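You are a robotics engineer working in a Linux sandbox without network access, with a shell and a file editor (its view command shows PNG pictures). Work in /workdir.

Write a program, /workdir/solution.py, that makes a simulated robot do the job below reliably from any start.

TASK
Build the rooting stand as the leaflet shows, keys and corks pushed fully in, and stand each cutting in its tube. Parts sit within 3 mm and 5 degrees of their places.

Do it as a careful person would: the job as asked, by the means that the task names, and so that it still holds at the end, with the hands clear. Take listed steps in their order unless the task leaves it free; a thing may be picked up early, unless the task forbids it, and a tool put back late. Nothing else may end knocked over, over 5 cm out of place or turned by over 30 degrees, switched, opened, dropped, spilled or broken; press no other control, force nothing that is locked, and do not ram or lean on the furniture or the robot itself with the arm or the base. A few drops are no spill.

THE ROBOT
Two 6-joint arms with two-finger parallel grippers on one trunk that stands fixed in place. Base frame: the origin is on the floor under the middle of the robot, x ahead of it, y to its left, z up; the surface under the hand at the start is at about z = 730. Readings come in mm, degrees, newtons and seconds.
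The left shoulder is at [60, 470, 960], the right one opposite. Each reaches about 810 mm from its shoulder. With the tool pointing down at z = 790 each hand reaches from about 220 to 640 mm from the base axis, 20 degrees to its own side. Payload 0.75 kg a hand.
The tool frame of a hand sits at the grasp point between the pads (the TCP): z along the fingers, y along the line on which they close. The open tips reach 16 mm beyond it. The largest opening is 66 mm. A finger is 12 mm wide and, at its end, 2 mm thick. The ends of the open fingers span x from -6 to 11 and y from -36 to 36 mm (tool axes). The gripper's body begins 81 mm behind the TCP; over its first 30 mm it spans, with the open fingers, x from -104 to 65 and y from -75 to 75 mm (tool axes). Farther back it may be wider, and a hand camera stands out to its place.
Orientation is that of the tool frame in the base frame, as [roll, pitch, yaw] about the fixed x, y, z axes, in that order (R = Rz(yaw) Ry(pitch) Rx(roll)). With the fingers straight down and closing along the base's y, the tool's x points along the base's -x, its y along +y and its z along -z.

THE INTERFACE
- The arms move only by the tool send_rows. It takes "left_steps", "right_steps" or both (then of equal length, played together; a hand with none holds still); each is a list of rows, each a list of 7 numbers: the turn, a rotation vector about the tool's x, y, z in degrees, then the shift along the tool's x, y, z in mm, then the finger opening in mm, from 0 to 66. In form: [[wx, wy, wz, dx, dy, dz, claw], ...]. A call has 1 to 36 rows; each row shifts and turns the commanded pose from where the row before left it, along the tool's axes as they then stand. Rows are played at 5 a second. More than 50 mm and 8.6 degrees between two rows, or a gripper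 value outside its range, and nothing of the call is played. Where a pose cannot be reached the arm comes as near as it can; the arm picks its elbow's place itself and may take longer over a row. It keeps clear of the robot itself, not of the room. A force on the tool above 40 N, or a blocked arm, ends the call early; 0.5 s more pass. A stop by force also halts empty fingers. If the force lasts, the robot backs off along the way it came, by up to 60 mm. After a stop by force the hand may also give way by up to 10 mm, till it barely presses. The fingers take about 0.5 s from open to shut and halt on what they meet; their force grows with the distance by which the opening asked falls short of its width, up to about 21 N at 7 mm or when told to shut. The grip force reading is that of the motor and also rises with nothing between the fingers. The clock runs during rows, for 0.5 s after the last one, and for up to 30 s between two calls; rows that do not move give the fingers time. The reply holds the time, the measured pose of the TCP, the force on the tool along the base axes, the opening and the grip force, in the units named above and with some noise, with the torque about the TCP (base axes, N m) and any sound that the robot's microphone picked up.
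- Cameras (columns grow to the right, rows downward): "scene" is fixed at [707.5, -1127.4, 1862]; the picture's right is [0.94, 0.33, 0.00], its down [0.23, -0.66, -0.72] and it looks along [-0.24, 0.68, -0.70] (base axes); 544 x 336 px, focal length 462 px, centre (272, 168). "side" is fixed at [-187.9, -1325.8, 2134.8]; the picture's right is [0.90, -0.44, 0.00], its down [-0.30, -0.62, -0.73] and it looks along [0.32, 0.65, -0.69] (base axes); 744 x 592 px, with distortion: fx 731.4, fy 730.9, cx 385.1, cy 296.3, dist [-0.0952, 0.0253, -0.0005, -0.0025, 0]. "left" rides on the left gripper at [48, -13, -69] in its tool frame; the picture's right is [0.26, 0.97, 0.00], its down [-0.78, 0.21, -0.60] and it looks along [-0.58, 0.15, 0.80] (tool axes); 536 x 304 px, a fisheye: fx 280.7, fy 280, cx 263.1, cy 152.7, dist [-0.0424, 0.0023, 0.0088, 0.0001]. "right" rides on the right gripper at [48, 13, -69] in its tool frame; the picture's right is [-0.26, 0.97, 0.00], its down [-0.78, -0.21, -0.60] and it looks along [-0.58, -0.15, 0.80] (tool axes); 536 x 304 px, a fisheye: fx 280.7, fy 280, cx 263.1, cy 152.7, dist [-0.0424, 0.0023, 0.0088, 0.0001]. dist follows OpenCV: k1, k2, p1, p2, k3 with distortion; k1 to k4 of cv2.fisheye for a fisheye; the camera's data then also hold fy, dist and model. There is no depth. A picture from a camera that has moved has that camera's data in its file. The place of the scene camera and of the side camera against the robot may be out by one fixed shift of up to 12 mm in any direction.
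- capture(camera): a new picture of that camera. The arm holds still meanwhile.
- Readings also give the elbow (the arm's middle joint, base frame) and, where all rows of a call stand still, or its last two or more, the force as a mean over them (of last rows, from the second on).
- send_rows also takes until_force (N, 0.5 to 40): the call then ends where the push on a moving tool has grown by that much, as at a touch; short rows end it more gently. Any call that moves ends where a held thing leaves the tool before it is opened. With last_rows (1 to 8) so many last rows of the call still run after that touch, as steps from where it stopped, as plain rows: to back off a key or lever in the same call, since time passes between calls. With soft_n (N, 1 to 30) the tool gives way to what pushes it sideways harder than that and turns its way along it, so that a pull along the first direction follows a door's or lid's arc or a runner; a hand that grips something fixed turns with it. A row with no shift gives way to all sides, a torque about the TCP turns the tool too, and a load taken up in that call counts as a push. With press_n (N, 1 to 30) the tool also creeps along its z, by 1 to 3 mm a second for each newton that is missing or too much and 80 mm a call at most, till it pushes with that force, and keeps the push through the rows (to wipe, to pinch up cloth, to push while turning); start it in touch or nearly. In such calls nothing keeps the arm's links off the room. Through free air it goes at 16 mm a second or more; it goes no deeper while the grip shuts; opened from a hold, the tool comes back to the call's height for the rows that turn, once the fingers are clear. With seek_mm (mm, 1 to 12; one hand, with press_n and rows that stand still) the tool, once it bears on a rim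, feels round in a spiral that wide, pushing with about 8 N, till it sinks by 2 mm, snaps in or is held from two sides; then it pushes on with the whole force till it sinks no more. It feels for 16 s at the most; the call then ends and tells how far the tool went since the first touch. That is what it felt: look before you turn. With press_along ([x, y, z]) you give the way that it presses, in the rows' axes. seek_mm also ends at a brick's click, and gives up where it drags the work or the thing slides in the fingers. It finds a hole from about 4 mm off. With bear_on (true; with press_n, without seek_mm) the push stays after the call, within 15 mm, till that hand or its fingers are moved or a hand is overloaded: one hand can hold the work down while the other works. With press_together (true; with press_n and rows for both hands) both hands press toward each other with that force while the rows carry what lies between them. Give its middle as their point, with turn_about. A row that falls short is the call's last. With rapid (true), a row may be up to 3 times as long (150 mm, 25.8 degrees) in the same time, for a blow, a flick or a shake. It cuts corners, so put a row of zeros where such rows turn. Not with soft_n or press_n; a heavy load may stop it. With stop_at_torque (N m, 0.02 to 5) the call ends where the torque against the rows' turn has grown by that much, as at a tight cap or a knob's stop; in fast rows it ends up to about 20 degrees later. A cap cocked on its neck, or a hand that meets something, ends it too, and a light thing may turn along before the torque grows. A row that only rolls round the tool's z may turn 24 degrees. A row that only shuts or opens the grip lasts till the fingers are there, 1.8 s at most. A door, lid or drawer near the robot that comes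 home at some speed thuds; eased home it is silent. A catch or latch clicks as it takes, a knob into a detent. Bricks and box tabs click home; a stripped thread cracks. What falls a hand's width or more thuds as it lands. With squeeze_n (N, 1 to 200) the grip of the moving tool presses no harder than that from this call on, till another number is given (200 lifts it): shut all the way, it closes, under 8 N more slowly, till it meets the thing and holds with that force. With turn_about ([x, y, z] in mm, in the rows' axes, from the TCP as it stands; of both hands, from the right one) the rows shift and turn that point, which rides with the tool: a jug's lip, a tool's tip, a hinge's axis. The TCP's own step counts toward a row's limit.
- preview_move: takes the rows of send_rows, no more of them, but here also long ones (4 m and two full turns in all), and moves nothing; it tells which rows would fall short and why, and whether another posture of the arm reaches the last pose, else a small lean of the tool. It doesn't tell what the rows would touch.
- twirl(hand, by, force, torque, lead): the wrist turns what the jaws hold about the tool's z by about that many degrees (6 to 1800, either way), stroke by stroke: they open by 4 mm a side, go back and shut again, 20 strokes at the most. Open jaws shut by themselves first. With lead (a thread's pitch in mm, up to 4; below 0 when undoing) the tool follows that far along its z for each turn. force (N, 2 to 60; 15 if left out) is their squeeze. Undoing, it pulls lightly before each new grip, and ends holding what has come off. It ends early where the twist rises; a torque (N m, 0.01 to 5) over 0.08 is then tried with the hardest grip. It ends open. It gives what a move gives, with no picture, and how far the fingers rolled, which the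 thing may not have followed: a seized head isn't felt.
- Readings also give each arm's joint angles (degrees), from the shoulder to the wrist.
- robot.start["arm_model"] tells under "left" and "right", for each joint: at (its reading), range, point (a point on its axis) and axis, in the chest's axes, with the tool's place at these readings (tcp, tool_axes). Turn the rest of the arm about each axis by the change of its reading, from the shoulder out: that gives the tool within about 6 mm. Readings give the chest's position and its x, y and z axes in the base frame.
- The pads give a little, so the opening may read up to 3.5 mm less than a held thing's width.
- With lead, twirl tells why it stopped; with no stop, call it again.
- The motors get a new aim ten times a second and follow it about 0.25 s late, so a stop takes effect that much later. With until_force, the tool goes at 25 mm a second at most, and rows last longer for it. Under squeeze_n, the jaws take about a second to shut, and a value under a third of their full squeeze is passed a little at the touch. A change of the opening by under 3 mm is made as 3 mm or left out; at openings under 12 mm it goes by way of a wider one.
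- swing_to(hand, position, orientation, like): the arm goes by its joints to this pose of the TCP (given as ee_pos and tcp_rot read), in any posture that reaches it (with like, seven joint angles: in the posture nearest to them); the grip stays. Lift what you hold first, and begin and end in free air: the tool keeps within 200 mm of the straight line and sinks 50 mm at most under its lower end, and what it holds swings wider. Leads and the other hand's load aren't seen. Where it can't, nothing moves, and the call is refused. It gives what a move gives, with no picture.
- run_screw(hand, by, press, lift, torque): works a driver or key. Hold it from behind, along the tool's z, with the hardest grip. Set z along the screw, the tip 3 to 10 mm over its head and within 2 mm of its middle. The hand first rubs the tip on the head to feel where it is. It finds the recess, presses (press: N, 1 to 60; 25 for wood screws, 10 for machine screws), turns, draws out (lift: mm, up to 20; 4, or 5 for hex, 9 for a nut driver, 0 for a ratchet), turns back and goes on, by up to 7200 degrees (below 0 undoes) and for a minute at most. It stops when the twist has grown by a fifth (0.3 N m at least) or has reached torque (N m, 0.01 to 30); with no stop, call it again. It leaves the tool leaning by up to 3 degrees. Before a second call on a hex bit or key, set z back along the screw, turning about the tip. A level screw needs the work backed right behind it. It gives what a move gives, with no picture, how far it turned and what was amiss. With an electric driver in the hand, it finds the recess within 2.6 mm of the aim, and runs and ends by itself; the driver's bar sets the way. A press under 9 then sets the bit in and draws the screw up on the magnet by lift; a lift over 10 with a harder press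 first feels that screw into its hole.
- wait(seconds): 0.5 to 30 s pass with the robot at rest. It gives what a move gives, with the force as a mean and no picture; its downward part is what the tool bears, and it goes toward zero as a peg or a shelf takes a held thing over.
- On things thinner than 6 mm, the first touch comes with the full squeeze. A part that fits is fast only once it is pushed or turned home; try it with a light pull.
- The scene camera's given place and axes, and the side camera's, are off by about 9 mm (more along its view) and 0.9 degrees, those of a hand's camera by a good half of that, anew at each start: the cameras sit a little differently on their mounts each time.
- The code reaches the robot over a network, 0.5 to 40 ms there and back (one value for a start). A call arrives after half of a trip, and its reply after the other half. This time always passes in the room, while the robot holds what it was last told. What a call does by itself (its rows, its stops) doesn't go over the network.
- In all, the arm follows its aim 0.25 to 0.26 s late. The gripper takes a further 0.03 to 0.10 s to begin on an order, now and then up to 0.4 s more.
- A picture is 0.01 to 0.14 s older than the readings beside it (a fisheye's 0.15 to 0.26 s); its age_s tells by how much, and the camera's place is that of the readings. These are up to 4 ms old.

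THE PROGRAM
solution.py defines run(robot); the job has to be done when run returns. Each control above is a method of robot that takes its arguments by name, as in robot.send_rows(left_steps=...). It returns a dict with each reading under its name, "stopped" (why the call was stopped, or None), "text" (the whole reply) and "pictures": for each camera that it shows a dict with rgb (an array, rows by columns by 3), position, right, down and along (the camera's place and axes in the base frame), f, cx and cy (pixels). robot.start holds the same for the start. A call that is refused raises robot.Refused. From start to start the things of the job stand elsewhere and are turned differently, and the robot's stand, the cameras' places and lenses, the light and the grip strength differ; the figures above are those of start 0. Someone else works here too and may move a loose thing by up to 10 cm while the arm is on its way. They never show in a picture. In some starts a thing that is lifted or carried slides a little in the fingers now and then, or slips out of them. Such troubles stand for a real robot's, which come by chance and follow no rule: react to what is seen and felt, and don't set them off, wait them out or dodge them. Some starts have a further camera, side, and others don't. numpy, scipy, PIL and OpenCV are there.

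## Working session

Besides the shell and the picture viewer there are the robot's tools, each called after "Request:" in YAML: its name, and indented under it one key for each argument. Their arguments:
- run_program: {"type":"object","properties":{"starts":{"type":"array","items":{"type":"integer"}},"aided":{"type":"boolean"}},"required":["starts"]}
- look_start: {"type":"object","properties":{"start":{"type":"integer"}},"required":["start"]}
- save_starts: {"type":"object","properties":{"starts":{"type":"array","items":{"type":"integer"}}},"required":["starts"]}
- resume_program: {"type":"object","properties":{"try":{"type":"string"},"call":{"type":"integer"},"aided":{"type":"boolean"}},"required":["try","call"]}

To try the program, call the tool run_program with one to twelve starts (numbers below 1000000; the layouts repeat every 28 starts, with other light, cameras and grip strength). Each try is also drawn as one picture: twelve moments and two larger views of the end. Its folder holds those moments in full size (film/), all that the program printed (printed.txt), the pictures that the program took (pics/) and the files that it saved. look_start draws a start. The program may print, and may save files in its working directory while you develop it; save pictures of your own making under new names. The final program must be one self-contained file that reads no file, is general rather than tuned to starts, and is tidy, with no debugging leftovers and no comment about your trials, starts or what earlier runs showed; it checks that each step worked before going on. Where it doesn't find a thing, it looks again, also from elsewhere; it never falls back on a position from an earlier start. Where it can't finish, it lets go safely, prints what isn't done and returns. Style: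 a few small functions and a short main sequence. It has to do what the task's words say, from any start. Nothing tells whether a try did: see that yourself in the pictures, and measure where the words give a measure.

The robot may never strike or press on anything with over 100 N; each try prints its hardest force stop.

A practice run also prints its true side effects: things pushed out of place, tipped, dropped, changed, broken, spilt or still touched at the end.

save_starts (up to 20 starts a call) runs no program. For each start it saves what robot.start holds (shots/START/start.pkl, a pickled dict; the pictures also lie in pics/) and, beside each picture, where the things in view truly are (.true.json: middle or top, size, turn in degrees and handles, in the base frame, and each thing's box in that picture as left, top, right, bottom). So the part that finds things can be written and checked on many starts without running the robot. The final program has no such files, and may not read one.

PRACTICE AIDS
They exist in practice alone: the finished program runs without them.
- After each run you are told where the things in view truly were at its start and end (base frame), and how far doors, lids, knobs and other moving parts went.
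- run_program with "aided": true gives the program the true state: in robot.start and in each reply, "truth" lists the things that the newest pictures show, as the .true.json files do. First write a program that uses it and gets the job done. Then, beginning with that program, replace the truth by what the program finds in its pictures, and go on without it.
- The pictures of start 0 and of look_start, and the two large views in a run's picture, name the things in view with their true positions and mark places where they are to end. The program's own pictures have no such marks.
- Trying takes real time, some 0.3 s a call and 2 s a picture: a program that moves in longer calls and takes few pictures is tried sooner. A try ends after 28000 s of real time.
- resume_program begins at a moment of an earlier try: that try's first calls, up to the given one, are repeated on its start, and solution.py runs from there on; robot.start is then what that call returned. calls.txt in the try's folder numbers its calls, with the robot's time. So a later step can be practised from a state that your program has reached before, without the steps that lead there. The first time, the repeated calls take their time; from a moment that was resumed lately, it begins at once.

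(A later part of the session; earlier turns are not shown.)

Request:
run_program:
  starts: [120,127,142,144,145,146,151,153,160,163,164,166]
  aided: true

```text
start 120: the program ran to its end; ended at 1997 s after 1110 calls; force stops 0; side effects: none; picture: runs/025_start120/film.png
truly, at the start (base frame, mm): stand base middle [506.0, 22.0, 740.0], turned 169.0 degrees; stand upright middle [518.0, 152.0, 794.0], turned -90.0 degrees; tenon key middle [297.0, 114.0, 737.0], turned -93.0 degrees; stand upright middle [606.0, 152.0, 794.0], turned -90.0 degrees; tenon key middle [451.0, 136.0, 749.0], turned -43.0 degrees; wide rail middle [520.0, 304.0, 743.0], turned 0.0 degrees; narrow rail middle [520.0, 224.0, 743.0], turned 0.0 degrees; rooting tube middle [572.0, -218.0, 788.0], turned -162.0 degrees; green cutting middle [487.0, -319.0, 830.0], turned -30.0 degrees; rooting tube middle [575.0, -261.0, 788.0], turned 8.0 degrees; purple cutting middle [588.0, -315.0, 832.0], turned -30.0 degrees; rooting tube middle [700.0, -217.0, 767.0], turned 159.0 degrees; red cutting middle [387.0, -317.0, 829.0], turned -30.0 degrees; cork collar middle [310.0, -352.0, 740.0], turned 119.0 degrees; cork collar middle [344.0, -137.0, 742.0], turned -24.0 degrees; cork collar middle [469.0, -228.0, 748.0], turned -81.0 degrees
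truly, at the end (base frame, mm): stand base middle [384.0, 21.0, 740.0], turned -150.0 degrees; stand upright middle [467.0, 69.0, 787.0], turned 30.0 degrees; tenon key middle [468.0, 68.0, 827.0], turned -151.0 degrees; stand upright middle [302.0, -25.0, 787.0], turned -150.0 degrees; tenon key middle [301.0, -25.0, 827.0], turned 29.0 degrees; wide rail middle [384.0, 22.0, 777.0], turned -150.0 degrees; narrow rail middle [384.0, 22.0, 811.0], turned 29.0 degrees; rooting tube middle [430.0, 48.0, 786.0], turned -63.0 degrees; green cutting middle [428.0, 49.0, 827.0], turned -136.0 degrees; rooting tube middle [384.0, 22.0, 786.0], turned 147.0 degrees; purple cutting middle [385.0, 21.0, 828.0], turned -103.0 degrees; rooting tube middle [339.0, -3.0, 786.0], turned -30.0 degrees; red cutting middle [340.0, -2.0, 826.0], turned 104.0 degrees; cork collar middle [430.0, 48.0, 837.0], turned -120.0 degrees; cork collar middle [339.0, -3.0, 837.0], turned -45.0 degrees; cork collar middle [384.0, 22.0, 837.0], turned 81.0 degrees

start 127: the program ran to its end; ended at 1930 s after 1062 calls; force stops 0; side effects: none; picture: runs/025_start127/film.png
truly, at the start (base frame, mm): stand base middle [519.0, 37.0, 740.0], turned 144.0 degrees; stand upright middle [456.0, 199.0, 794.0], turned -91.0 degrees; tenon key middle [389.0, 190.0, 749.0], turned -92.0 degrees; stand upright middle [543.0, 198.0, 794.0], turned -91.0 degrees; tenon key middle [312.0, 156.0, 737.0], turned -170.0 degrees; wide rail middle [459.0, 351.0, 743.0], turned -1.0 degrees; narrow rail middle [458.0, 271.0, 743.0], turned -1.0 degrees; rooting tube middle [483.0, -187.0, 788.0], turned 148.0 degrees; green cutting middle [437.0, -269.0, 830.0], turned -30.0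 degrees; rooting tube middle [643.0, -186.0, 772.0], turned -117.0 degrees; purple cutting middle [538.0, -265.0, 832.0], turned -30.0 degrees; rooting tube middle [569.0, -108.0, 788.0], turned 67.0 degrees; red cutting middle [337.0, -267.0, 829.0], turned -30.0 degrees; cork collar middle [620.0, -295.0, 740.0], turned -42.0 degrees; cork collar middle [360.0, -175.0, 748.0], turned -33.0 degrees; cork collar middle [264.0, -270.0, 740.0], turned -150.0 degrees
truly, at the end (base frame, mm): stand base middle [350.0, 23.0, 740.0], turned -150.0 degrees; stand upright middle [268.0, -24.0, 787.0], turned 30.0 degrees; tenon key middle [267.0, -25.0, 827.0], turned 30.0 degrees; stand upright middle [432.0, 72.0, 787.0], turned 30.0 degrees; tenon key middle [433.0, 72.0, 827.0], turned -151.0 degrees; wide rail middle [350.0, 24.0, 777.0], turned 30.0 degrees; narrow rail middle [350.0, 24.0, 811.0], turned 30.0 degrees; rooting tube middle [395.0, 50.0, 786.0], turned -105.0 degrees; green cutting middle [394.0, 50.0, 827.0], turned -137.0 degrees; rooting tube middle [305.0, -3.0, 786.0], turned 15.0 degrees; purple cutting middle [349.0, 22.0, 829.0], turned -143.0 degrees; rooting tube middle [349.0, 24.0, 786.0], turned 75.0 degrees; red cutting middle [307.0, -2.0, 826.0], turned 91.0 degrees; cork collar middle [395.0, 50.0, 837.0], turned -11.0 degrees; cork collar middle [349.0, 24.0, 837.0], turned 138.0 degrees; cork collar middle [305.0, -3.0, 837.0], turned -137.0 degrees
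Trouble: the wide rail has slipped out of the fingers.
Trouble: the tube has slipped out of the fingers.
Trouble: the red cutting has been moved, or something is in the fingers' way.

start 142: the program ran to its end; ended at 2349 s after 1285 calls; force stops 0; side effects: none; picture: runs/025_start142/film.png
truly, at the start (base frame, mm): stand base middle [540.0, 48.0, 740.0], turned 167.0 degrees; stand upright middle [468.0, 252.0, 794.0], turned -90.0 degrees; tenon key middle [264.0, 235.0, 746.0], turned 167.0 degrees; stand upright middle [556.0, 252.0, 794.0], turned -90.0 degrees; tenon key middle [326.0, 315.0, 749.0], turned -98.0 degrees; wide rail middle [470.0, 404.0, 743.0], turned 0.0 degrees; narrow rail middle [470.0, 324.0, 743.0], turned 0.0 degrees; rooting tube middle [547.0, -140.0, 788.0], turned -42.0 degrees; green cutting middle [435.0, -222.0, 830.0], turned -32.0 degrees; rooting tube middle [664.0, -220.0, 743.0], turned -90.0 degrees; purple cutting middle [536.0, -221.0, 832.0], turned -32.0 degrees; rooting tube middle [280.0, -64.0, 788.0], turned -155.0 degrees; red cutting middle [335.0, -216.0, 829.0], turned -32.0 degrees; cork collar middle [254.0, -229.0, 742.0], turned -101.0 degrees; cork collar middle [345.0, -35.0, 742.0], turned -63.0 degrees; cork collar middle [298.0, -148.0, 748.0], turned -114.0 degrees
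truly, at the end (base frame, mm): stand base middle [336.0, 54.0, 740.0], turned -148.0 degrees; stand upright middle [417.0, 104.0, 787.0], turned -148.0 degrees; tenon key middle [418.0, 104.0, 827.0], turned -148.0 degrees; stand upright middle [256.0, 4.0, 787.0], turned 32.0 degrees; wide rail middle [337.0, 54.0, 778.0], turned 32.0 degrees; narrow rail middle [336.0, 54.0, 811.0], turned 32.0 degrees; rooting tube middle [336.0, 54.0, 786.0], turned 9.0 degrees; green cutting middle [379.0, 82.0, 827.0], turned -126.0 degrees; rooting tube middle [292.0, 27.0, 786.0], turned -73.0 degrees; purple cutting middle [337.0, 54.0, 829.0], turned -100.0 degrees; rooting tube middle [381.0, 81.0, 786.0], turned -123.0 degrees; red cutting middle [293.0, 26.0, 826.0], turned 91.0 degrees; cork collar middle [292.0, 27.0, 837.0], turned -162.0 degrees; cork collar middle [336.0, 54.0, 837.0], turned -45.0 degrees; cork collar middle [381.0, 81.0, 837.0], turned 87.0 degrees; brush cup middle [415.0, 493.0, 763.0], turned -90.0 degrees
Trouble: the tube has been moved, or something is in the fingers' way.
Trouble: the tube has been moved, or something is in the fingers' way.
Trouble: the red cutting has been moved, or something is in the fingers' way.

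start 144: the program ran to its end; ended at 2382 s after 1323 calls; force stops 0; side effects: none; picture: runs/025_start144/film.png
truly, at the start (base frame, mm): stand base middle [485.0, 81.0, 740.0], turned -169.0 degrees; stand upright middle [518.0, 252.0, 794.0], turned -90.0 degrees; tenon key middle [486.0, 210.0, 737.0], turned -176.0 degrees; stand upright middle [606.0, 252.0, 794.0], turned -90.0 degrees; tenon key middle [295.0, 228.0, 737.0], turned -121.0 degrees; wide rail middle [520.0, 404.0, 743.0], turned 0.0 degrees; narrow rail middle [520.0, 324.0, 743.0], turned 0.0 degrees; rooting tube middle [441.0, -156.0, 788.0], turned 113.0 degrees; green cutting middle [491.0, -229.0, 830.0], turned -32.0 degrees; rooting tube middle [594.0, -169.0, 788.0], turned 111.0 degrees; purple cutting middle [592.0, -228.0, 832.0], turned -32.0 degrees; rooting tube middle [414.0, 3.0, 756.0], turned -176.0 degrees; red cutting middle [391.0, -224.0, 829.0], turned -32.0 degrees; cork collar middle [315.0, -140.0, 740.0], turned 61.0 degrees; cork collar middle [676.0, -132.0, 742.0], turned 101.0 degrees; cork collar middle [609.0, -100.0, 748.0], turned -143.0 degrees
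truly, at the end (base frame, mm): stand base middle [386.0, 52.0, 740.0], turned -151.0 degrees; stand upright middle [470.0, 98.0, 787.0], turned 29.0 degrees; tenon key middle [470.0, 99.0, 827.0], turned -151.0 degrees; stand upright middle [303.0, 6.0, 787.0], turned 29.0 degrees; tenon key middle [302.0, 6.0, 827.0], turned 28.0 degrees; wide rail middle [386.0, 52.0, 777.0], turned 29.0 degrees; narrow rail middle [386.0, 52.0, 811.0], turned 29.0 degrees; rooting tube middle [432.0, 77.0, 786.0], turned -112.0 degrees; green cutting middle [431.0, 77.0, 827.0], turned -89.0 degrees; rooting tube middle [387.0, 52.0, 786.0], turned -136.0 degrees; purple cutting middle [388.0, 52.0, 828.0], turned -94.0 degrees; rooting tube middle [340.0, 27.0, 786.0], turned 27.0 degrees; red cutting middle [342.0, 28.0, 826.0], turned 100.0 degrees; cork collar middle [432.0, 77.0, 837.0], turned -59.0 degrees; cork collar middle [340.0, 27.0, 837.0], turned 179.0 degrees; cork collar middle [387.0, 52.0, 837.0], turned -51.0 degrees
Trouble: the base has been moved, or something is in the fingers' way.

start 145: the program ran to its end; ended at 1830 s after 1055 calls; force stops 0; side effects: none; picture: runs/025_start145/film.png
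truly, at the start (base frame, mm): stand base middle [498.0, -8.0, 740.0], turned 13.0 degrees; stand upright middle [513.0, 141.0, 794.0], turned -90.0 degrees; tenon key middle [399.0, 126.0, 749.0], turned -57.0 degrees; stand upright middle [601.0, 142.0, 794.0], turned -90.0 degrees; tenon key middle [317.0, 208.0, 749.0], turned -159.0 degrees; wide rail middle [515.0, 293.0, 743.0], turned 0.0 degrees; narrow rail middle [515.0, 213.0, 743.0], turned 0.0 degrees; rooting tube middle [575.0, -245.0, 788.0], turned -47.0 degrees; green cutting middle [487.0, -319.0, 830.0], turned -30.0 degrees; rooting tube middle [330.0, -282.0, 788.0], turned -57.0 degrees; purple cutting middle [588.0, -315.0, 832.0], turned -30.0 degrees; rooting tube middle [611.0, -175.0, 788.0], turned 153.0 degrees; red cutting middle [387.0, -317.0, 829.0], turned -30.0 degrees; cork collar middle [364.0, -131.0, 740.0], turned -32.0 degrees; cork collar middle [335.0, -334.0, 748.0], turned 9.0 degrees; cork collar middle [443.0, -260.0, 748.0], turned 15.0 degrees
truly, at the end (base frame, mm): stand base middle [386.0, 15.0, 740.0], turned 31.0 degrees; stand upright middle [467.0, 64.0, 787.0], turned 31.0 degrees; tenon key middle [467.0, 65.0, 827.0], turned -149.0 degrees; stand upright middle [305.0, -35.0, 787.0], turned -149.0 degrees; tenon key middle [303.0, -35.0, 827.0], turned 31.0 degrees; wide rail middle [386.0, 15.0, 777.0], turned -149.0 degrees; narrow rail middle [386.0, 15.0, 811.0], turned -149.0 degrees; rooting tube middle [386.0, 15.0, 786.0], turned 63.0 degrees; green cutting middle [429.0, 42.0, 827.0], turned -96.0 degrees; rooting tube middle [431.0, 42.0, 786.0], turned -42.0 degrees; purple cutting middle [386.0, 15.0, 828.0], turned -107.0 degrees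; rooting tube middle [342.0, -12.0, 786.0], turned 167.0 degrees; red cutting middle [340.0, -12.0, 826.0], turned -95.0 degrees; cork collar middle [386.0, 15.0, 837.0], turned -147.0 degrees; cork collar middle [342.0, -12.0, 837.0], turned -33.0 degrees; cork collar middle [431.0, 42.0, 837.0], turned 102.0 degrees
Trouble: the tube has slipped out of the fingers.

start 146: the program ran to its end; ended at 2341 s after 1272 calls; force stops 2, the hardest at 48 N; side effects: none; picture: runs/025_start146/film.png
truly, at the start (base frame, mm): stand base middle [526.0, 135.0, 740.0], turned -96.0 degrees; stand upright middle [468.0, 302.0, 794.0], turned -90.0 degrees; tenon key middle [311.0, 405.0, 749.0], turned 14.0 degrees; stand upright middle [556.0, 302.0, 794.0], turned -90.0 degrees; tenon key middle [246.0, 300.0, 737.0], turned 130.0 degrees; wide rail middle [470.0, 454.0, 743.0], turned 0.0 degrees; narrow rail middle [470.0, 374.0, 743.0], turned 0.0 degrees; rooting tube middle [448.0, -92.0, 788.0], turned -31.0 degrees; green cutting middle [435.0, -174.0, 830.0], turned -31.0 degrees; rooting tube middle [656.0, -66.0, 743.0], turned -96.0 degrees; purple cutting middle [536.0, -171.0, 832.0], turned -31.0 degrees; rooting tube middle [321.0, 69.0, 743.0], turned 1.0 degrees; red cutting middle [336.0, -170.0, 829.0], turned -31.0 degrees; cork collar middle [371.0, -109.0, 748.0], turned -99.0 degrees; cork collar middle [276.0, -132.0, 748.0], turned 146.0 degrees; cork collar middle [530.0, -116.0, 748.0], turned -49.0 degrees
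truly, at the end (base frame, mm): stand base middle [352.0, 107.0, 740.0], turned -149.0 degrees; stand upright middle [434.0, 156.0, 787.0], turned 31.0 degrees; tenon key middle [271.0, 58.0, 827.0], turned 31.0 degrees; stand upright middle [271.0, 58.0, 787.0], turned 31.0 degrees; tenon key middle [435.0, 156.0, 827.0], turned -149.0 degrees; wide rail middle [353.0, 107.0, 777.0], turned 31.0 degrees; narrow rail middle [353.0, 107.0, 811.0], turned 31.0 degrees; rooting tube middle [398.0, 134.0, 786.0], turned 76.0 degrees; green cutting middle [396.0, 135.0, 827.0], turned -113.0 degrees; rooting tube middle [308.0, 81.0, 786.0], turned -57.0 degrees; purple cutting middle [354.0, 107.0, 828.0], turned -90.0 degrees; rooting tube middle [353.0, 108.0, 786.0], turned 31.0 degrees; red cutting middle [310.0, 82.0, 826.0], turned 107.0 degrees; cork collar middle [398.0, 134.0, 837.0], turned -29.0 degrees; cork collar middle [353.0, 108.0, 837.0], turned -20.0 degrees; cork collar middle [308.0, 81.0, 837.0], turned 15.0 degrees
Trouble: the key has been moved, or something is in the fingers' way.
Trouble: the tube has been moved, or something is in the fingers' way.
Trouble: the tube has been moved, or something is in the fingers' way.
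Trouble: the green cutting has been moved, or something is in the fingers' way.

start 151: the program ran to its end; ended at 1756 s after 1004 calls; force stops 0; side effects: none; picture: runs/025_start151/film.png
truly, at the start (base frame, mm): stand base middle [493.0, 26.0, 740.0], turned -2.0 degrees; stand upright middle [514.0, 146.0, 794.0], turned -89.0 degrees; tenon key middle [375.0, 208.0, 749.0], turned 81.0 degrees; stand upright middle [602.0, 147.0, 794.0], turned -89.0 degrees; tenon key middle [318.0, 107.0, 747.0], turned 23.0 degrees; wide rail middle [513.0, 298.0, 743.0], turned 1.0 degrees; narrow rail middle [515.0, 218.0, 743.0], turned 1.0 degrees; rooting tube middle [622.0, -210.0, 788.0], turned -66.0 degrees; green cutting middle [499.0, -327.0, 830.0], turned -29.0 degrees; rooting tube middle [623.0, -159.0, 788.0], turned 152.0 degrees; purple cutting middle [600.0, -321.0, 832.0], turned -29.0 degrees; rooting tube middle [342.0, -223.0, 788.0], turned -175.0 degrees; red cutting middle [399.0, -326.0, 829.0], turned -29.0 degrees; cork collar middle [324.0, -324.0, 742.0], turned -67.0 degrees; cork collar middle [332.0, -132.0, 740.0], turned -137.0 degrees; cork collar middle [470.0, -234.0, 748.0], turned 11.0 degrees
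truly, at the end (base frame, mm): stand base middle [383.0, 13.0, 740.0], turned 30.0 degrees; stand upright middle [465.0, 60.0, 787.0], turned 30.0 degrees; tenon key middle [299.0, -34.0, 827.0], turned 30.0 degrees; stand upright middle [300.0, -34.0, 787.0], turned -150.0 degrees; tenon key middle [466.0, 61.0, 827.0], turned -150.0 degrees; wide rail middle [383.0, 13.0, 777.0], turned -150.0 degrees; narrow rail middle [382.0, 13.0, 811.0], turned 30.0 degrees; rooting tube middle [382.0, 13.0, 786.0], turned 45.0 degrees; green cutting middle [426.0, 38.0, 827.0], turned -76.0 degrees; rooting tube middle [337.0, -12.0, 786.0], turned 118.0 degrees; purple cutting middle [383.0, 12.0, 828.0], turned -106.0 degrees; rooting tube middle [428.0, 39.0, 786.0], turned -125.0 degrees; red cutting middle [336.0, -12.0, 826.0], turned -94.0 degrees; cork collar middle [337.0, -12.0, 837.0], turned 168.0 degrees; cork collar middle [428.0, 39.0, 837.0], turned 141.0 degrees; cork collar middle [382.0, 13.0, 837.0], turned -179.0 degrees

start 153: the program ran to its end; ended at 2154 s after 1204 calls; force stops 0; side effects: none; picture: runs/025_start153/film.png
truly, at the start (base frame, mm): stand base middle [502.0, 148.0, 740.0], turned 170.0 degrees; stand upright middle [468.0, 302.0, 794.0], turned -90.0 degrees; tenon key middle [315.0, 428.0, 749.0], turned -175.0 degrees; stand upright middle [556.0, 302.0, 794.0], turned -90.0 degrees; tenon key middle [269.0, 308.0, 748.0], turned -18.0 degrees; wide rail middle [470.0, 454.0, 743.0], turned 0.0 degrees; narrow rail middle [470.0, 374.0, 743.0], turned 0.0 degrees; rooting tube middle [378.0, 56.0, 743.0], turned -2.0 degrees; green cutting middle [454.0, -187.0, 830.0], turned -31.0 degrees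; rooting tube middle [298.0, -178.0, 788.0], turned 99.0 degrees; purple cutting middle [555.0, -186.0, 832.0], turned -31.0 degrees; rooting tube middle [661.0, -81.0, 767.0], turned -29.0 degrees; red cutting middle [354.0, -185.0, 829.0], turned -31.0 degrees; cork collar middle [457.0, -124.0, 748.0], turned -83.0 degrees; cork collar middle [556.0, -71.0, 748.0], turned 22.0 degrees; cork collar middle [272.0, -64.0, 742.0], turned -95.0 degrees
truly, at the end (base frame, mm): stand base middle [345.0, 99.0, 740.0], turned -150.0 degrees; stand upright middle [427.0, 147.0, 787.0], turned -150.0 degrees; tenon key middle [262.0, 51.0, 827.0], turned 30.0 degrees; stand upright middle [263.0, 52.0, 787.0], turned 30.0 degrees; tenon key middle [428.0, 147.0, 827.0], turned -150.0 degrees; wide rail middle [345.0, 99.0, 777.0], turned 30.0 degrees; narrow rail middle [345.0, 99.0, 811.0], turned 30.0 degrees; rooting tube middle [345.0, 100.0, 786.0], turned -168.0 degrees; green cutting middle [389.0, 125.0, 827.0], turned -101.0 degrees; rooting tube middle [391.0, 125.0, 786.0], turned 15.0 degrees; purple cutting middle [346.0, 100.0, 829.0], turned -80.0 degrees; rooting tube middle [300.0, 73.0, 786.0], turned 1.0 degrees; red cutting middle [299.0, 74.0, 826.0], turned -140.0 degrees; cork collar middle [391.0, 125.0, 837.0], turned 25.0 degrees; cork collar middle [300.0, 73.0, 837.0], turned 45.0 degrees; cork collar middle [345.0, 100.0, 837.0], turned -171.0 degrees
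Trouble: injected.

start 160: the program ran to its end; ended at 1880 s after 1034 calls; force stops 0; side effects: none; picture: runs/025_start160/film.png
truly, at the start (base frame, mm): stand base middle [476.0, 143.0, 740.0], turned -16.0 degrees; stand upright middle [449.0, 311.0, 794.0], turned -90.0 degrees; tenon key middle [379.0, 321.0, 749.0], turned -33.0 degrees; stand upright middle [537.0, 311.0, 794.0], turned -90.0 degrees; tenon key middle [289.0, 401.0, 749.0], turned 99.0 degrees; wide rail middle [452.0, 463.0, 743.0], turned 0.0 degrees; narrow rail middle [451.0, 383.0, 743.0], turned 0.0 degrees; rooting tube middle [353.0, -92.0, 788.0], turned -105.0 degrees; green cutting middle [437.0, -169.0, 830.0], turned -30.0 degrees; rooting tube middle [356.0, 17.0, 780.0], turned -118.0 degrees; purple cutting middle [538.0, -165.0, 832.0], turned -30.0 degrees; rooting tube middle [497.0, -89.0, 788.0], turned 117.0 degrees; red cutting middle [337.0, -167.0, 829.0], turned -30.0 degrees; cork collar middle [262.0, -42.0, 740.0], turned -83.0 degrees; cork collar middle [262.0, -182.0, 740.0], turned 169.0 degrees; cork collar middle [428.0, -77.0, 748.0], turned 167.0 degrees
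truly, at the end (base frame, mm): stand base middle [348.0, 114.0, 740.0], turned 30.0 degrees; stand upright middle [266.0, 67.0, 787.0], turned 30.0 degrees; tenon key middle [266.0, 66.0, 827.0], turned 30.0 degrees; stand upright middle [431.0, 162.0, 787.0], turned 30.0 degrees; tenon key middle [432.0, 162.0, 827.0], turned -150.0 degrees; wide rail middle [349.0, 114.0, 777.0], turned 30.0 degrees; narrow rail middle [349.0, 114.0, 811.0], turned 30.0 degrees; rooting tube middle [348.0, 115.0, 786.0], turned 125.0 degrees; green cutting middle [392.0, 140.0, 827.0], turned -84.0 degrees; rooting tube middle [394.0, 140.0, 786.0], turned 105.0 degrees; purple cutting middle [350.0, 115.0, 829.0], turned -58.0 degrees; rooting tube middle [303.0, 89.0, 786.0], turned 165.0 degrees; red cutting middle [305.0, 88.0, 826.0], turned 89.0 degrees; cork collar middle [394.0, 140.0, 837.0], turned -126.0 degrees; cork collar middle [304.0, 89.0, 837.0], turned -63.0 degrees; cork collar middle [348.0, 115.0, 837.0], turned 176.0 degrees
Trouble: the cork has been moved, or something is in the fingers' way.
Trouble: the green cutting has been moved, or something is in the fingers' way.

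start 163: the program ran to its end; ended at 2138 s after 1180 calls; force stops 0; side effects: none; picture: runs/025_start163/film.png
truly, at the start (base frame, mm): stand base middle [426.0, 61.0, 740.0], turned 31.0 degrees; stand upright middle [468.0, 202.0, 794.0], turned -90.0 degrees; tenon key middle [256.0, 197.0, 745.0], turned -163.0 degrees; stand upright middle [556.0, 202.0, 794.0], turned -90.0 degrees; tenon key middle [286.0, 271.0, 749.0], turned 18.0 degrees; wide rail middle [470.0, 354.0, 743.0], turned 0.0 degrees; narrow rail middle [470.0, 274.0, 743.0], turned 0.0 degrees; rooting tube middle [377.0, -40.0, 756.0], turned 175.0 degrees; green cutting middle [475.0, -255.0, 830.0], turned -19.0 degrees; rooting tube middle [270.0, -57.0, 743.0], turned 12.0 degrees; purple cutting middle [574.0, -235.0, 832.0], turned -19.0 degrees; rooting tube middle [544.0, -102.0, 788.0], turned -52.0 degrees; red cutting middle [377.0, -273.0, 829.0], turned -19.0 degrees; cork collar middle [308.0, -254.0, 748.0], turned 109.0 degrees; cork collar middle [599.0, -155.0, 748.0], turned 35.0 degrees; cork collar middle [364.0, -181.0, 748.0], turned -18.0 degrees
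truly, at the end (base frame, mm): stand base middle [346.0, 19.0, 740.0], turned 30.0 degrees; stand upright middle [428.0, 67.0, 787.0], turned -150.0 degrees; tenon key middle [429.0, 67.0, 827.0], turned -150.0 degrees; stand upright middle [264.0, -28.0, 787.0], turned -150.0 degrees; tenon key middle [263.0, -29.0, 827.0], turned 30.0 degrees; wide rail middle [346.0, 19.0, 777.0], turned 30.0 degrees; narrow rail middle [345.0, 19.0, 811.0], turned -150.0 degrees; rooting tube middle [391.0, 45.0, 786.0], turned 15.0 degrees; green cutting middle [390.0, 46.0, 827.0], turned -160.0 degrees; rooting tube middle [301.0, -7.0, 786.0], turned 86.0 degrees; purple cutting middle [347.0, 19.0, 829.0], turned -87.0 degrees; rooting tube middle [346.0, 19.0, 786.0], turned -48.0 degrees; red cutting middle [300.0, -6.0, 826.0], turned -150.0 degrees; cork collar middle [391.0, 45.0, 837.0], turned -115.0 degrees; cork collar middle [301.0, -7.0, 838.0], turned 11.0 degrees; cork collar middle [346.0, 19.0, 837.0], turned 154.0 degrees
Trouble: injected.

start 164: the program ran to its end; ended at 1693 s after 947 calls; force stops 0; side effects: none; picture: runs/025_start164/film.png
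truly, at the start (base frame, mm): stand base middle [424.0, 36.0, 740.0], turned 12.0 degrees; stand upright middle [469.0, 186.0, 794.0], turned -86.0 degrees; tenon key middle [315.0, 284.0, 749.0], turned 77.0 degrees; stand upright middle [557.0, 192.0, 794.0], turned -86.0 degrees; tenon key middle [267.0, 250.0, 749.0], turned -159.0 degrees; wide rail middle [460.0, 337.0, 743.0], turned 4.0 degrees; narrow rail middle [466.0, 258.0, 743.0], turned 4.0 degrees; rooting tube middle [277.0, -115.0, 788.0], turned -55.0 degrees; green cutting middle [443.0, -235.0, 830.0], turned -24.0 degrees; rooting tube middle [323.0, -175.0, 788.0], turned -79.0 degrees; purple cutting middle [543.0, -220.0, 832.0], turned -24.0 degrees; rooting tube middle [619.0, -160.0, 780.0], turned 36.0 degrees; red cutting middle [344.0, -243.0, 829.0], turned -24.0 degrees; cork collar middle [557.0, -159.0, 748.0], turned -8.0 degrees; cork collar middle [470.0, -164.0, 748.0], turned -175.0 degrees; cork collar middle [547.0, -111.0, 748.0], turned 122.0 degrees
truly, at the end (base frame, mm): stand base middle [348.0, 22.0, 740.0], turned 32.0 degrees; stand upright middle [429.0, 73.0, 787.0], turned 32.0 degrees; tenon key middle [267.0, -29.0, 827.0], turned 31.0 degrees; stand upright middle [268.0, -28.0, 787.0], turned -148.0 degrees; tenon key middle [431.0, 73.0, 827.0], turned -148.0 degrees; wide rail middle [349.0, 22.0, 777.0], turned -148.0 degrees; narrow rail middle [349.0, 22.0, 811.0], turned 32.0 degrees; rooting tube middle [392.0, 50.0, 786.0], turned -61.0 degrees; green cutting middle [391.0, 51.0, 827.0], turned -118.0 degrees; rooting tube middle [349.0, 22.0, 786.0], turned 46.0 degrees; purple cutting middle [350.0, 23.0, 829.0], turned -51.0 degrees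; rooting tube middle [305.0, -5.0, 786.0], turned -151.0 degrees; red cutting middle [306.0, -4.0, 826.0], turned 107.0 degrees; cork collar middle [305.0, -5.0, 837.0], turned 95.0 degrees; cork collar middle [392.0, 50.0, 837.0], turned -26.0 degrees; cork collar middle [349.0, 22.0, 837.0], turned 148.0 degrees
Trouble: the key has been moved, or something is in the fingers' way.
Trouble: the tube has been moved, or something is in the fingers' way.

start 166: the program ran to its end; ended at 1741 s after 962 calls; force stops 0; side effects: none; picture: runs/025_start166/film.png
truly, at the start (base frame, mm): stand base middle [475.0, 77.0, 740.0], turned -6.0 degrees; stand upright middle [468.0, 202.0, 794.0], turned -90.0 degrees; tenon key middle [378.0, 177.0, 749.0], turned -160.0 degrees; stand upright middle [556.0, 202.0, 794.0], turned -90.0 degrees; tenon key middle [274.0, 205.0, 749.0], turned 163.0 degrees; wide rail middle [470.0, 354.0, 743.0], turned 0.0 degrees; narrow rail middle [470.0, 274.0, 743.0], turned 0.0 degrees; rooting tube middle [339.0, -83.0, 780.0], turned 60.0 degrees; green cutting middle [437.0, -269.0, 830.0], turned -30.0 degrees; rooting tube middle [258.0, -217.0, 780.0], turned -118.0 degrees; purple cutting middle [538.0, -265.0, 832.0], turned -30.0 degrees; rooting tube middle [421.0, -194.0, 788.0], turned 11.0 degrees; red cutting middle [338.0, -267.0, 829.0], turned -30.0 degrees; cork collar middle [552.0, -163.0, 748.0], turned -129.0 degrees; cork collar middle [263.0, -266.0, 740.0], turned 3.0 degrees; cork collar middle [369.0, -194.0, 748.0], turned 4.0 degrees
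truly, at the end (base frame, mm): stand base middle [348.0, 20.0, 740.0], turned 31.0 degrees; stand upright middle [430.0, 69.0, 787.0], turned 31.0 degrees; tenon key middle [266.0, -28.0, 827.0], turned 30.0 degrees; stand upright middle [267.0, -28.0, 787.0], turned -150.0 degrees; tenon key middle [431.0, 69.0, 827.0], turned -149.0 degrees; wide rail middle [349.0, 21.0, 777.0], turned 31.0 degrees; narrow rail middle [349.0, 21.0, 811.0], turned -149.0 degrees; rooting tube middle [394.0, 47.0, 786.0], turned 89.0 degrees; green cutting middle [392.0, 48.0, 827.0], turned -111.0 degrees; rooting tube middle [349.0, 21.0, 786.0], turned -59.0 degrees; purple cutting middle [349.0, 20.0, 828.0], turned -94.0 degrees; rooting tube middle [304.0, -5.0, 786.0], turned -44.0 degrees; red cutting middle [305.0, -5.0, 826.0], turned 77.0 degrees; cork collar middle [394.0, 47.0, 837.0], turned -43.0 degrees; cork collar middle [304.0, -5.0, 837.0], turned 68.0 degrees; cork collar middle [349.0, 21.0, 837.0], turned -135.0 degrees
```

```bash
cd /workdir; tail -3 runs/025_start142/log.txt | cut -c1-1500; ls runs/025_start142; grep -n STOP runs/025_start146/log.txt | head; wc -l src/*.py
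```

```text
[1284] ck 20
[1285]   go left [ 20. -15. 100.  -0.  85.  -0.] err [-0.2 -1.6  0.3] 
[1285] end TRUE ight[-95.   1.  57.]t0  key[-96.   1.  97.]t0 ight[94.  0. 57.]t0  key[96.  0. 97.]t0 rail[-1.  1. 48.]t0 rail[ 0.  0. 81.]t0 tube[ 0.  0. 56.]t0 ting[-51.  -1.  97.]t5 tube[52. -0. 56.]t0 ting[-1.  1. 99.]t3 tube[-52.   1.  56.]t0 ting[51.  1. 96.]t0 llar[ 52.  -0. 107.]t0 llar[  0.   0. 107.]t0 llar[-52.   1. 107.]t0 
calls.txt
ck1.pkl
ck10.pkl
ck11.pkl
ck12.pkl
ck13.pkl
ck14.pkl
ck15.pkl
ck16.pkl
ck17.pkl
ck18.pkl
ck19.pkl
ck2.pkl
ck20.pkl
ck3.pkl
ck4.pkl
ck5.pkl
ck6.pkl
ck7.pkl
ck8.pkl
ck9.pkl
d0056_loc0.jpg
d0056_loc1.jpg
d0056_loc2.jpg
d0075_loc0.jpg
d0075_loc1.jpg
d0075_loc2.jpg
d0084_loc0.jpg
d0084_loc1.jpg
d0084_loc2.jpg
d0101_sight0.jpg
d0101_sight1.jpg
d0101_sight2.jpg
d0115_sight0.jpg
d0115_sight1.jpg
d0120_check0.jpg
d0120_check1.jpg
d0128_loc0.jpg
d0128_loc1.jpg
d0128_loc2.jpg
d0143_sight0.jpg
d0143_sight1.jpg
d0143_sight2.jpg
d0153_sight0.jpg
d0153_sight1.jpg
d0158_check0.jpg
d0158_check1.jpg
d0166_loc0.jpg
d0166_loc1.jpg
d0166_loc2.jpg
d0180_sight0.jpg
d0180_sight1.jpg
d0180_sight2.jpg
d0190_sight0.jpg
d0190_sight1.jpg
d0203_sight0.jpg
d0203_sight1.jpg
d0203_sight2.jpg
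d0213_sight0.jpg
d0213_sight1.jpg
d0226_sight0.jpg
d0226_sight1.jpg
d0226_sight2.jpg
d0238_sight0.jpg
d0238_sight1.jpg
d0243_check0.jpg
d0243_check1.jpg
d0251_loc0.jpg
d0251_loc1.jpg
d0251_loc2.jpg
d0266_sight0.jpg
d0266_sight1.jpg
d0266_sight2.jpg
d0276_sight0.jpg
d0276_sight1.jpg
d0289_sight0.jpg
d0289_sight1.jpg
d0289_sight2.jpg
d0295_check0.jpg
d0295_check1.jpg
d0315_loc0.jpg
d0315_loc1.jpg
d0315_loc2.jpg
d0332_sight0.jpg
d0332_sight1.jpg
d0332_sight2.jpg
d0343_sight0.jpg
d0343_sight1.jpg
d0350_check0.jpg
d0350_check1.jpg
d0365_check0.jpg
d0365_check1.jpg
d0372_loc0.jpg
d0372_loc1.jpg
d0372_loc2.jpg
d0388_sight0.jpg
d0388_sight1.jpg
d0388_sight2.jpg
d0398_sight0.jpg
d0398_sight1.jpg
d0404_check0.jpg
d0404_check1.jpg
d0421_check0.jpg
d0421_check1.jpg
d0428_check0.jpg
d0428_check1.jpg
d0444_check0.jpg
d0444_check1.jpg
d0452_check0.jpg
d0452_check1.jpg
d0459_loc0.jpg
d0459_loc1.jpg
d0459_loc2.jpg
d0475_sight0.jpg
d0475_sight1.jpg
d0475_sight2.jpg
d0489_sight0.jpg
d0489_sight1.jpg
d0509_check0.jpg
d0509_check1.jpg
d0516_loc0.jpg
d0516_loc1.jpg
d0516_loc2.jpg
d0533_sight0.jpg
d0533_sight1.jpg
d0533_sight2.jpg
d0545_sight0.jpg
d0545_sight1.jpg
d0570_check0.jpg
d0570_check1.jpg
d0590_loc0.jpg
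d0590_loc1.jpg
d0590_loc2.jpg
d0613_loc0.jpg
d0613_loc1.jpg
d0613_loc2.jpg
d0628_sight0.jpg
d0628_sight1.jpg
d0628_sight2.jpg
d0636_sight0.jpg
d0636_sight1.jpg
d0660_loc0.jpg
d0660_loc1.jpg
d0660_loc2.jpg
d0675_loc0.jpg
d0675_loc1.jpg
d0675_loc2.jpg
d0690_sight0.jpg
d0690_sight1.jpg
d0690_sight2.jpg
d0697_sight0.jpg
d0697_sight1.jpg
d0710_loc0.jpg
d0710_loc1.jpg
d0710_loc2.jpg
d0728_sight0.jpg
d0728_sight1.jpg
d0728_sight2.jpg
d0739_sight0.jpg
d0739_sight1.jpg
d0754_check0.jpg
d0754_check1.jpg
d0762_loc0.jpg
d0762_loc1.jpg
d0762_loc2.jpg
d0776_sight0.jpg
d0776_sight1.jpg
d0776_sight2.jpg
d0789_sight0.jpg
d0789_sight1.jpg
d0795_check0.jpg
d0795_check1.jpg
d0809_check0.jpg
d0809_check1.jpg
d0816_loc0.jpg
d0816_loc1.jpg
d0816_loc2.jpg
d0832_sight0.jpg
d0832_sight1.jpg
d0832_sight2.jpg
d0840_sight0.jpg
d0840_sight1.jpg
d0846_check0.jpg
d0846_check1.jpg
d0859_check0.jpg
d0859_check1.jpg
d0917_loc0.jpg
d0917_loc1.jpg
d0917_loc2.jpg
d0931_sight0.jpg
d0931_sight1.jpg
d0931_sight2.jpg
d0938_sight0.jpg
d0938_sight1.jpg
d0950_loc0.jpg
d0950_loc1.jpg
d0950_loc2.jpg
d0965_sight0.jpg
d0965_sight1.jpg
d0965_sight2.jpg
d0981_sight0.jpg
d0981_sight1.jpg
d0981_sight2.jpg
d0987_check0.jpg
d0987_check1.jpg
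d1001_check0.jpg
d1001_check1.jpg
d1008_check0.jpg
d1008_check1.jpg
d1016_check0.jpg
d1016_check1.jpg
d1023_loc0.jpg
d1023_loc1.jpg
d1023_loc2.jpg
d1038_sight0.jpg
d1038_sight1.jpg
d1038_sight2.jpg
d1050_sight0.jpg
d1050_sight1.jpg
d1063_sight0.jpg
d1063_sight1.jpg
d1063_sight2.jpg
d1077_sight0.jpg
d1077_sight1.jpg
d1091_sight0.jpg
d1091_sight1.jpg
d1091_sight2.jpg
d1109_check0.jpg
d1109_check1.jpg
d1123_loc0.jpg
d1123_loc1.jpg
d1123_loc2.jpg
d1140_sight0.jpg
d1140_sight1.jpg
d1140_sight2.jpg
d1155_sight0.jpg
d1155_sight1.jpg
d1183_check0.jpg
d1183_check1.jpg
d1191_loc0.jpg
d1191_loc1.jpg
d1191_loc2.jpg
d1209_loc0.jpg
d1209_loc1.jpg
d1209_loc2.jpg
d1224_sight0.jpg
d1224_sight1.jpg
d1224_sight2.jpg
d1236_sight0.jpg
d1236_sight1.jpg
d1253_check0.jpg
d1253_check1.jpg
d1261_check0.jpg
d1261_check1.jpg
d1276_check0.jpg
d1276_check1.jpg
d1284_check0.jpg
d1284_check1.jpg
film
film.png
log.txt
parts0.pkl
parts1.pkl
parts10.pkl
parts11.pkl
parts12.pkl
parts13.pkl
parts14.pkl
parts15.pkl
parts16.pkl
parts17.pkl
parts18.pkl
parts19.pkl
parts2.pkl
parts3.pkl
parts4.pkl
parts5.pkl
parts6.pkl
parts7.pkl
parts8.pkl
parts9.pkl
pics
printed.txt
rec.pkl
solution.py
381:[396]   line [3.5 0.8 9.5 0.2 0.4 0.7] F [-1.5  0.2  8.4] STOP stopped in row 3 (left hand): the force on the tool passed its limit at 48 N (the readings are from after the stop); the commanded pose is now the measured one
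  196 src/a_geom.py
  142 src/b_parts.py
  174 src/c_view.py
  161 src/d_arm.py
  254 src/e_find.py
  259 src/f_plan.py
  559 src/g_job.py
 1745 total
```

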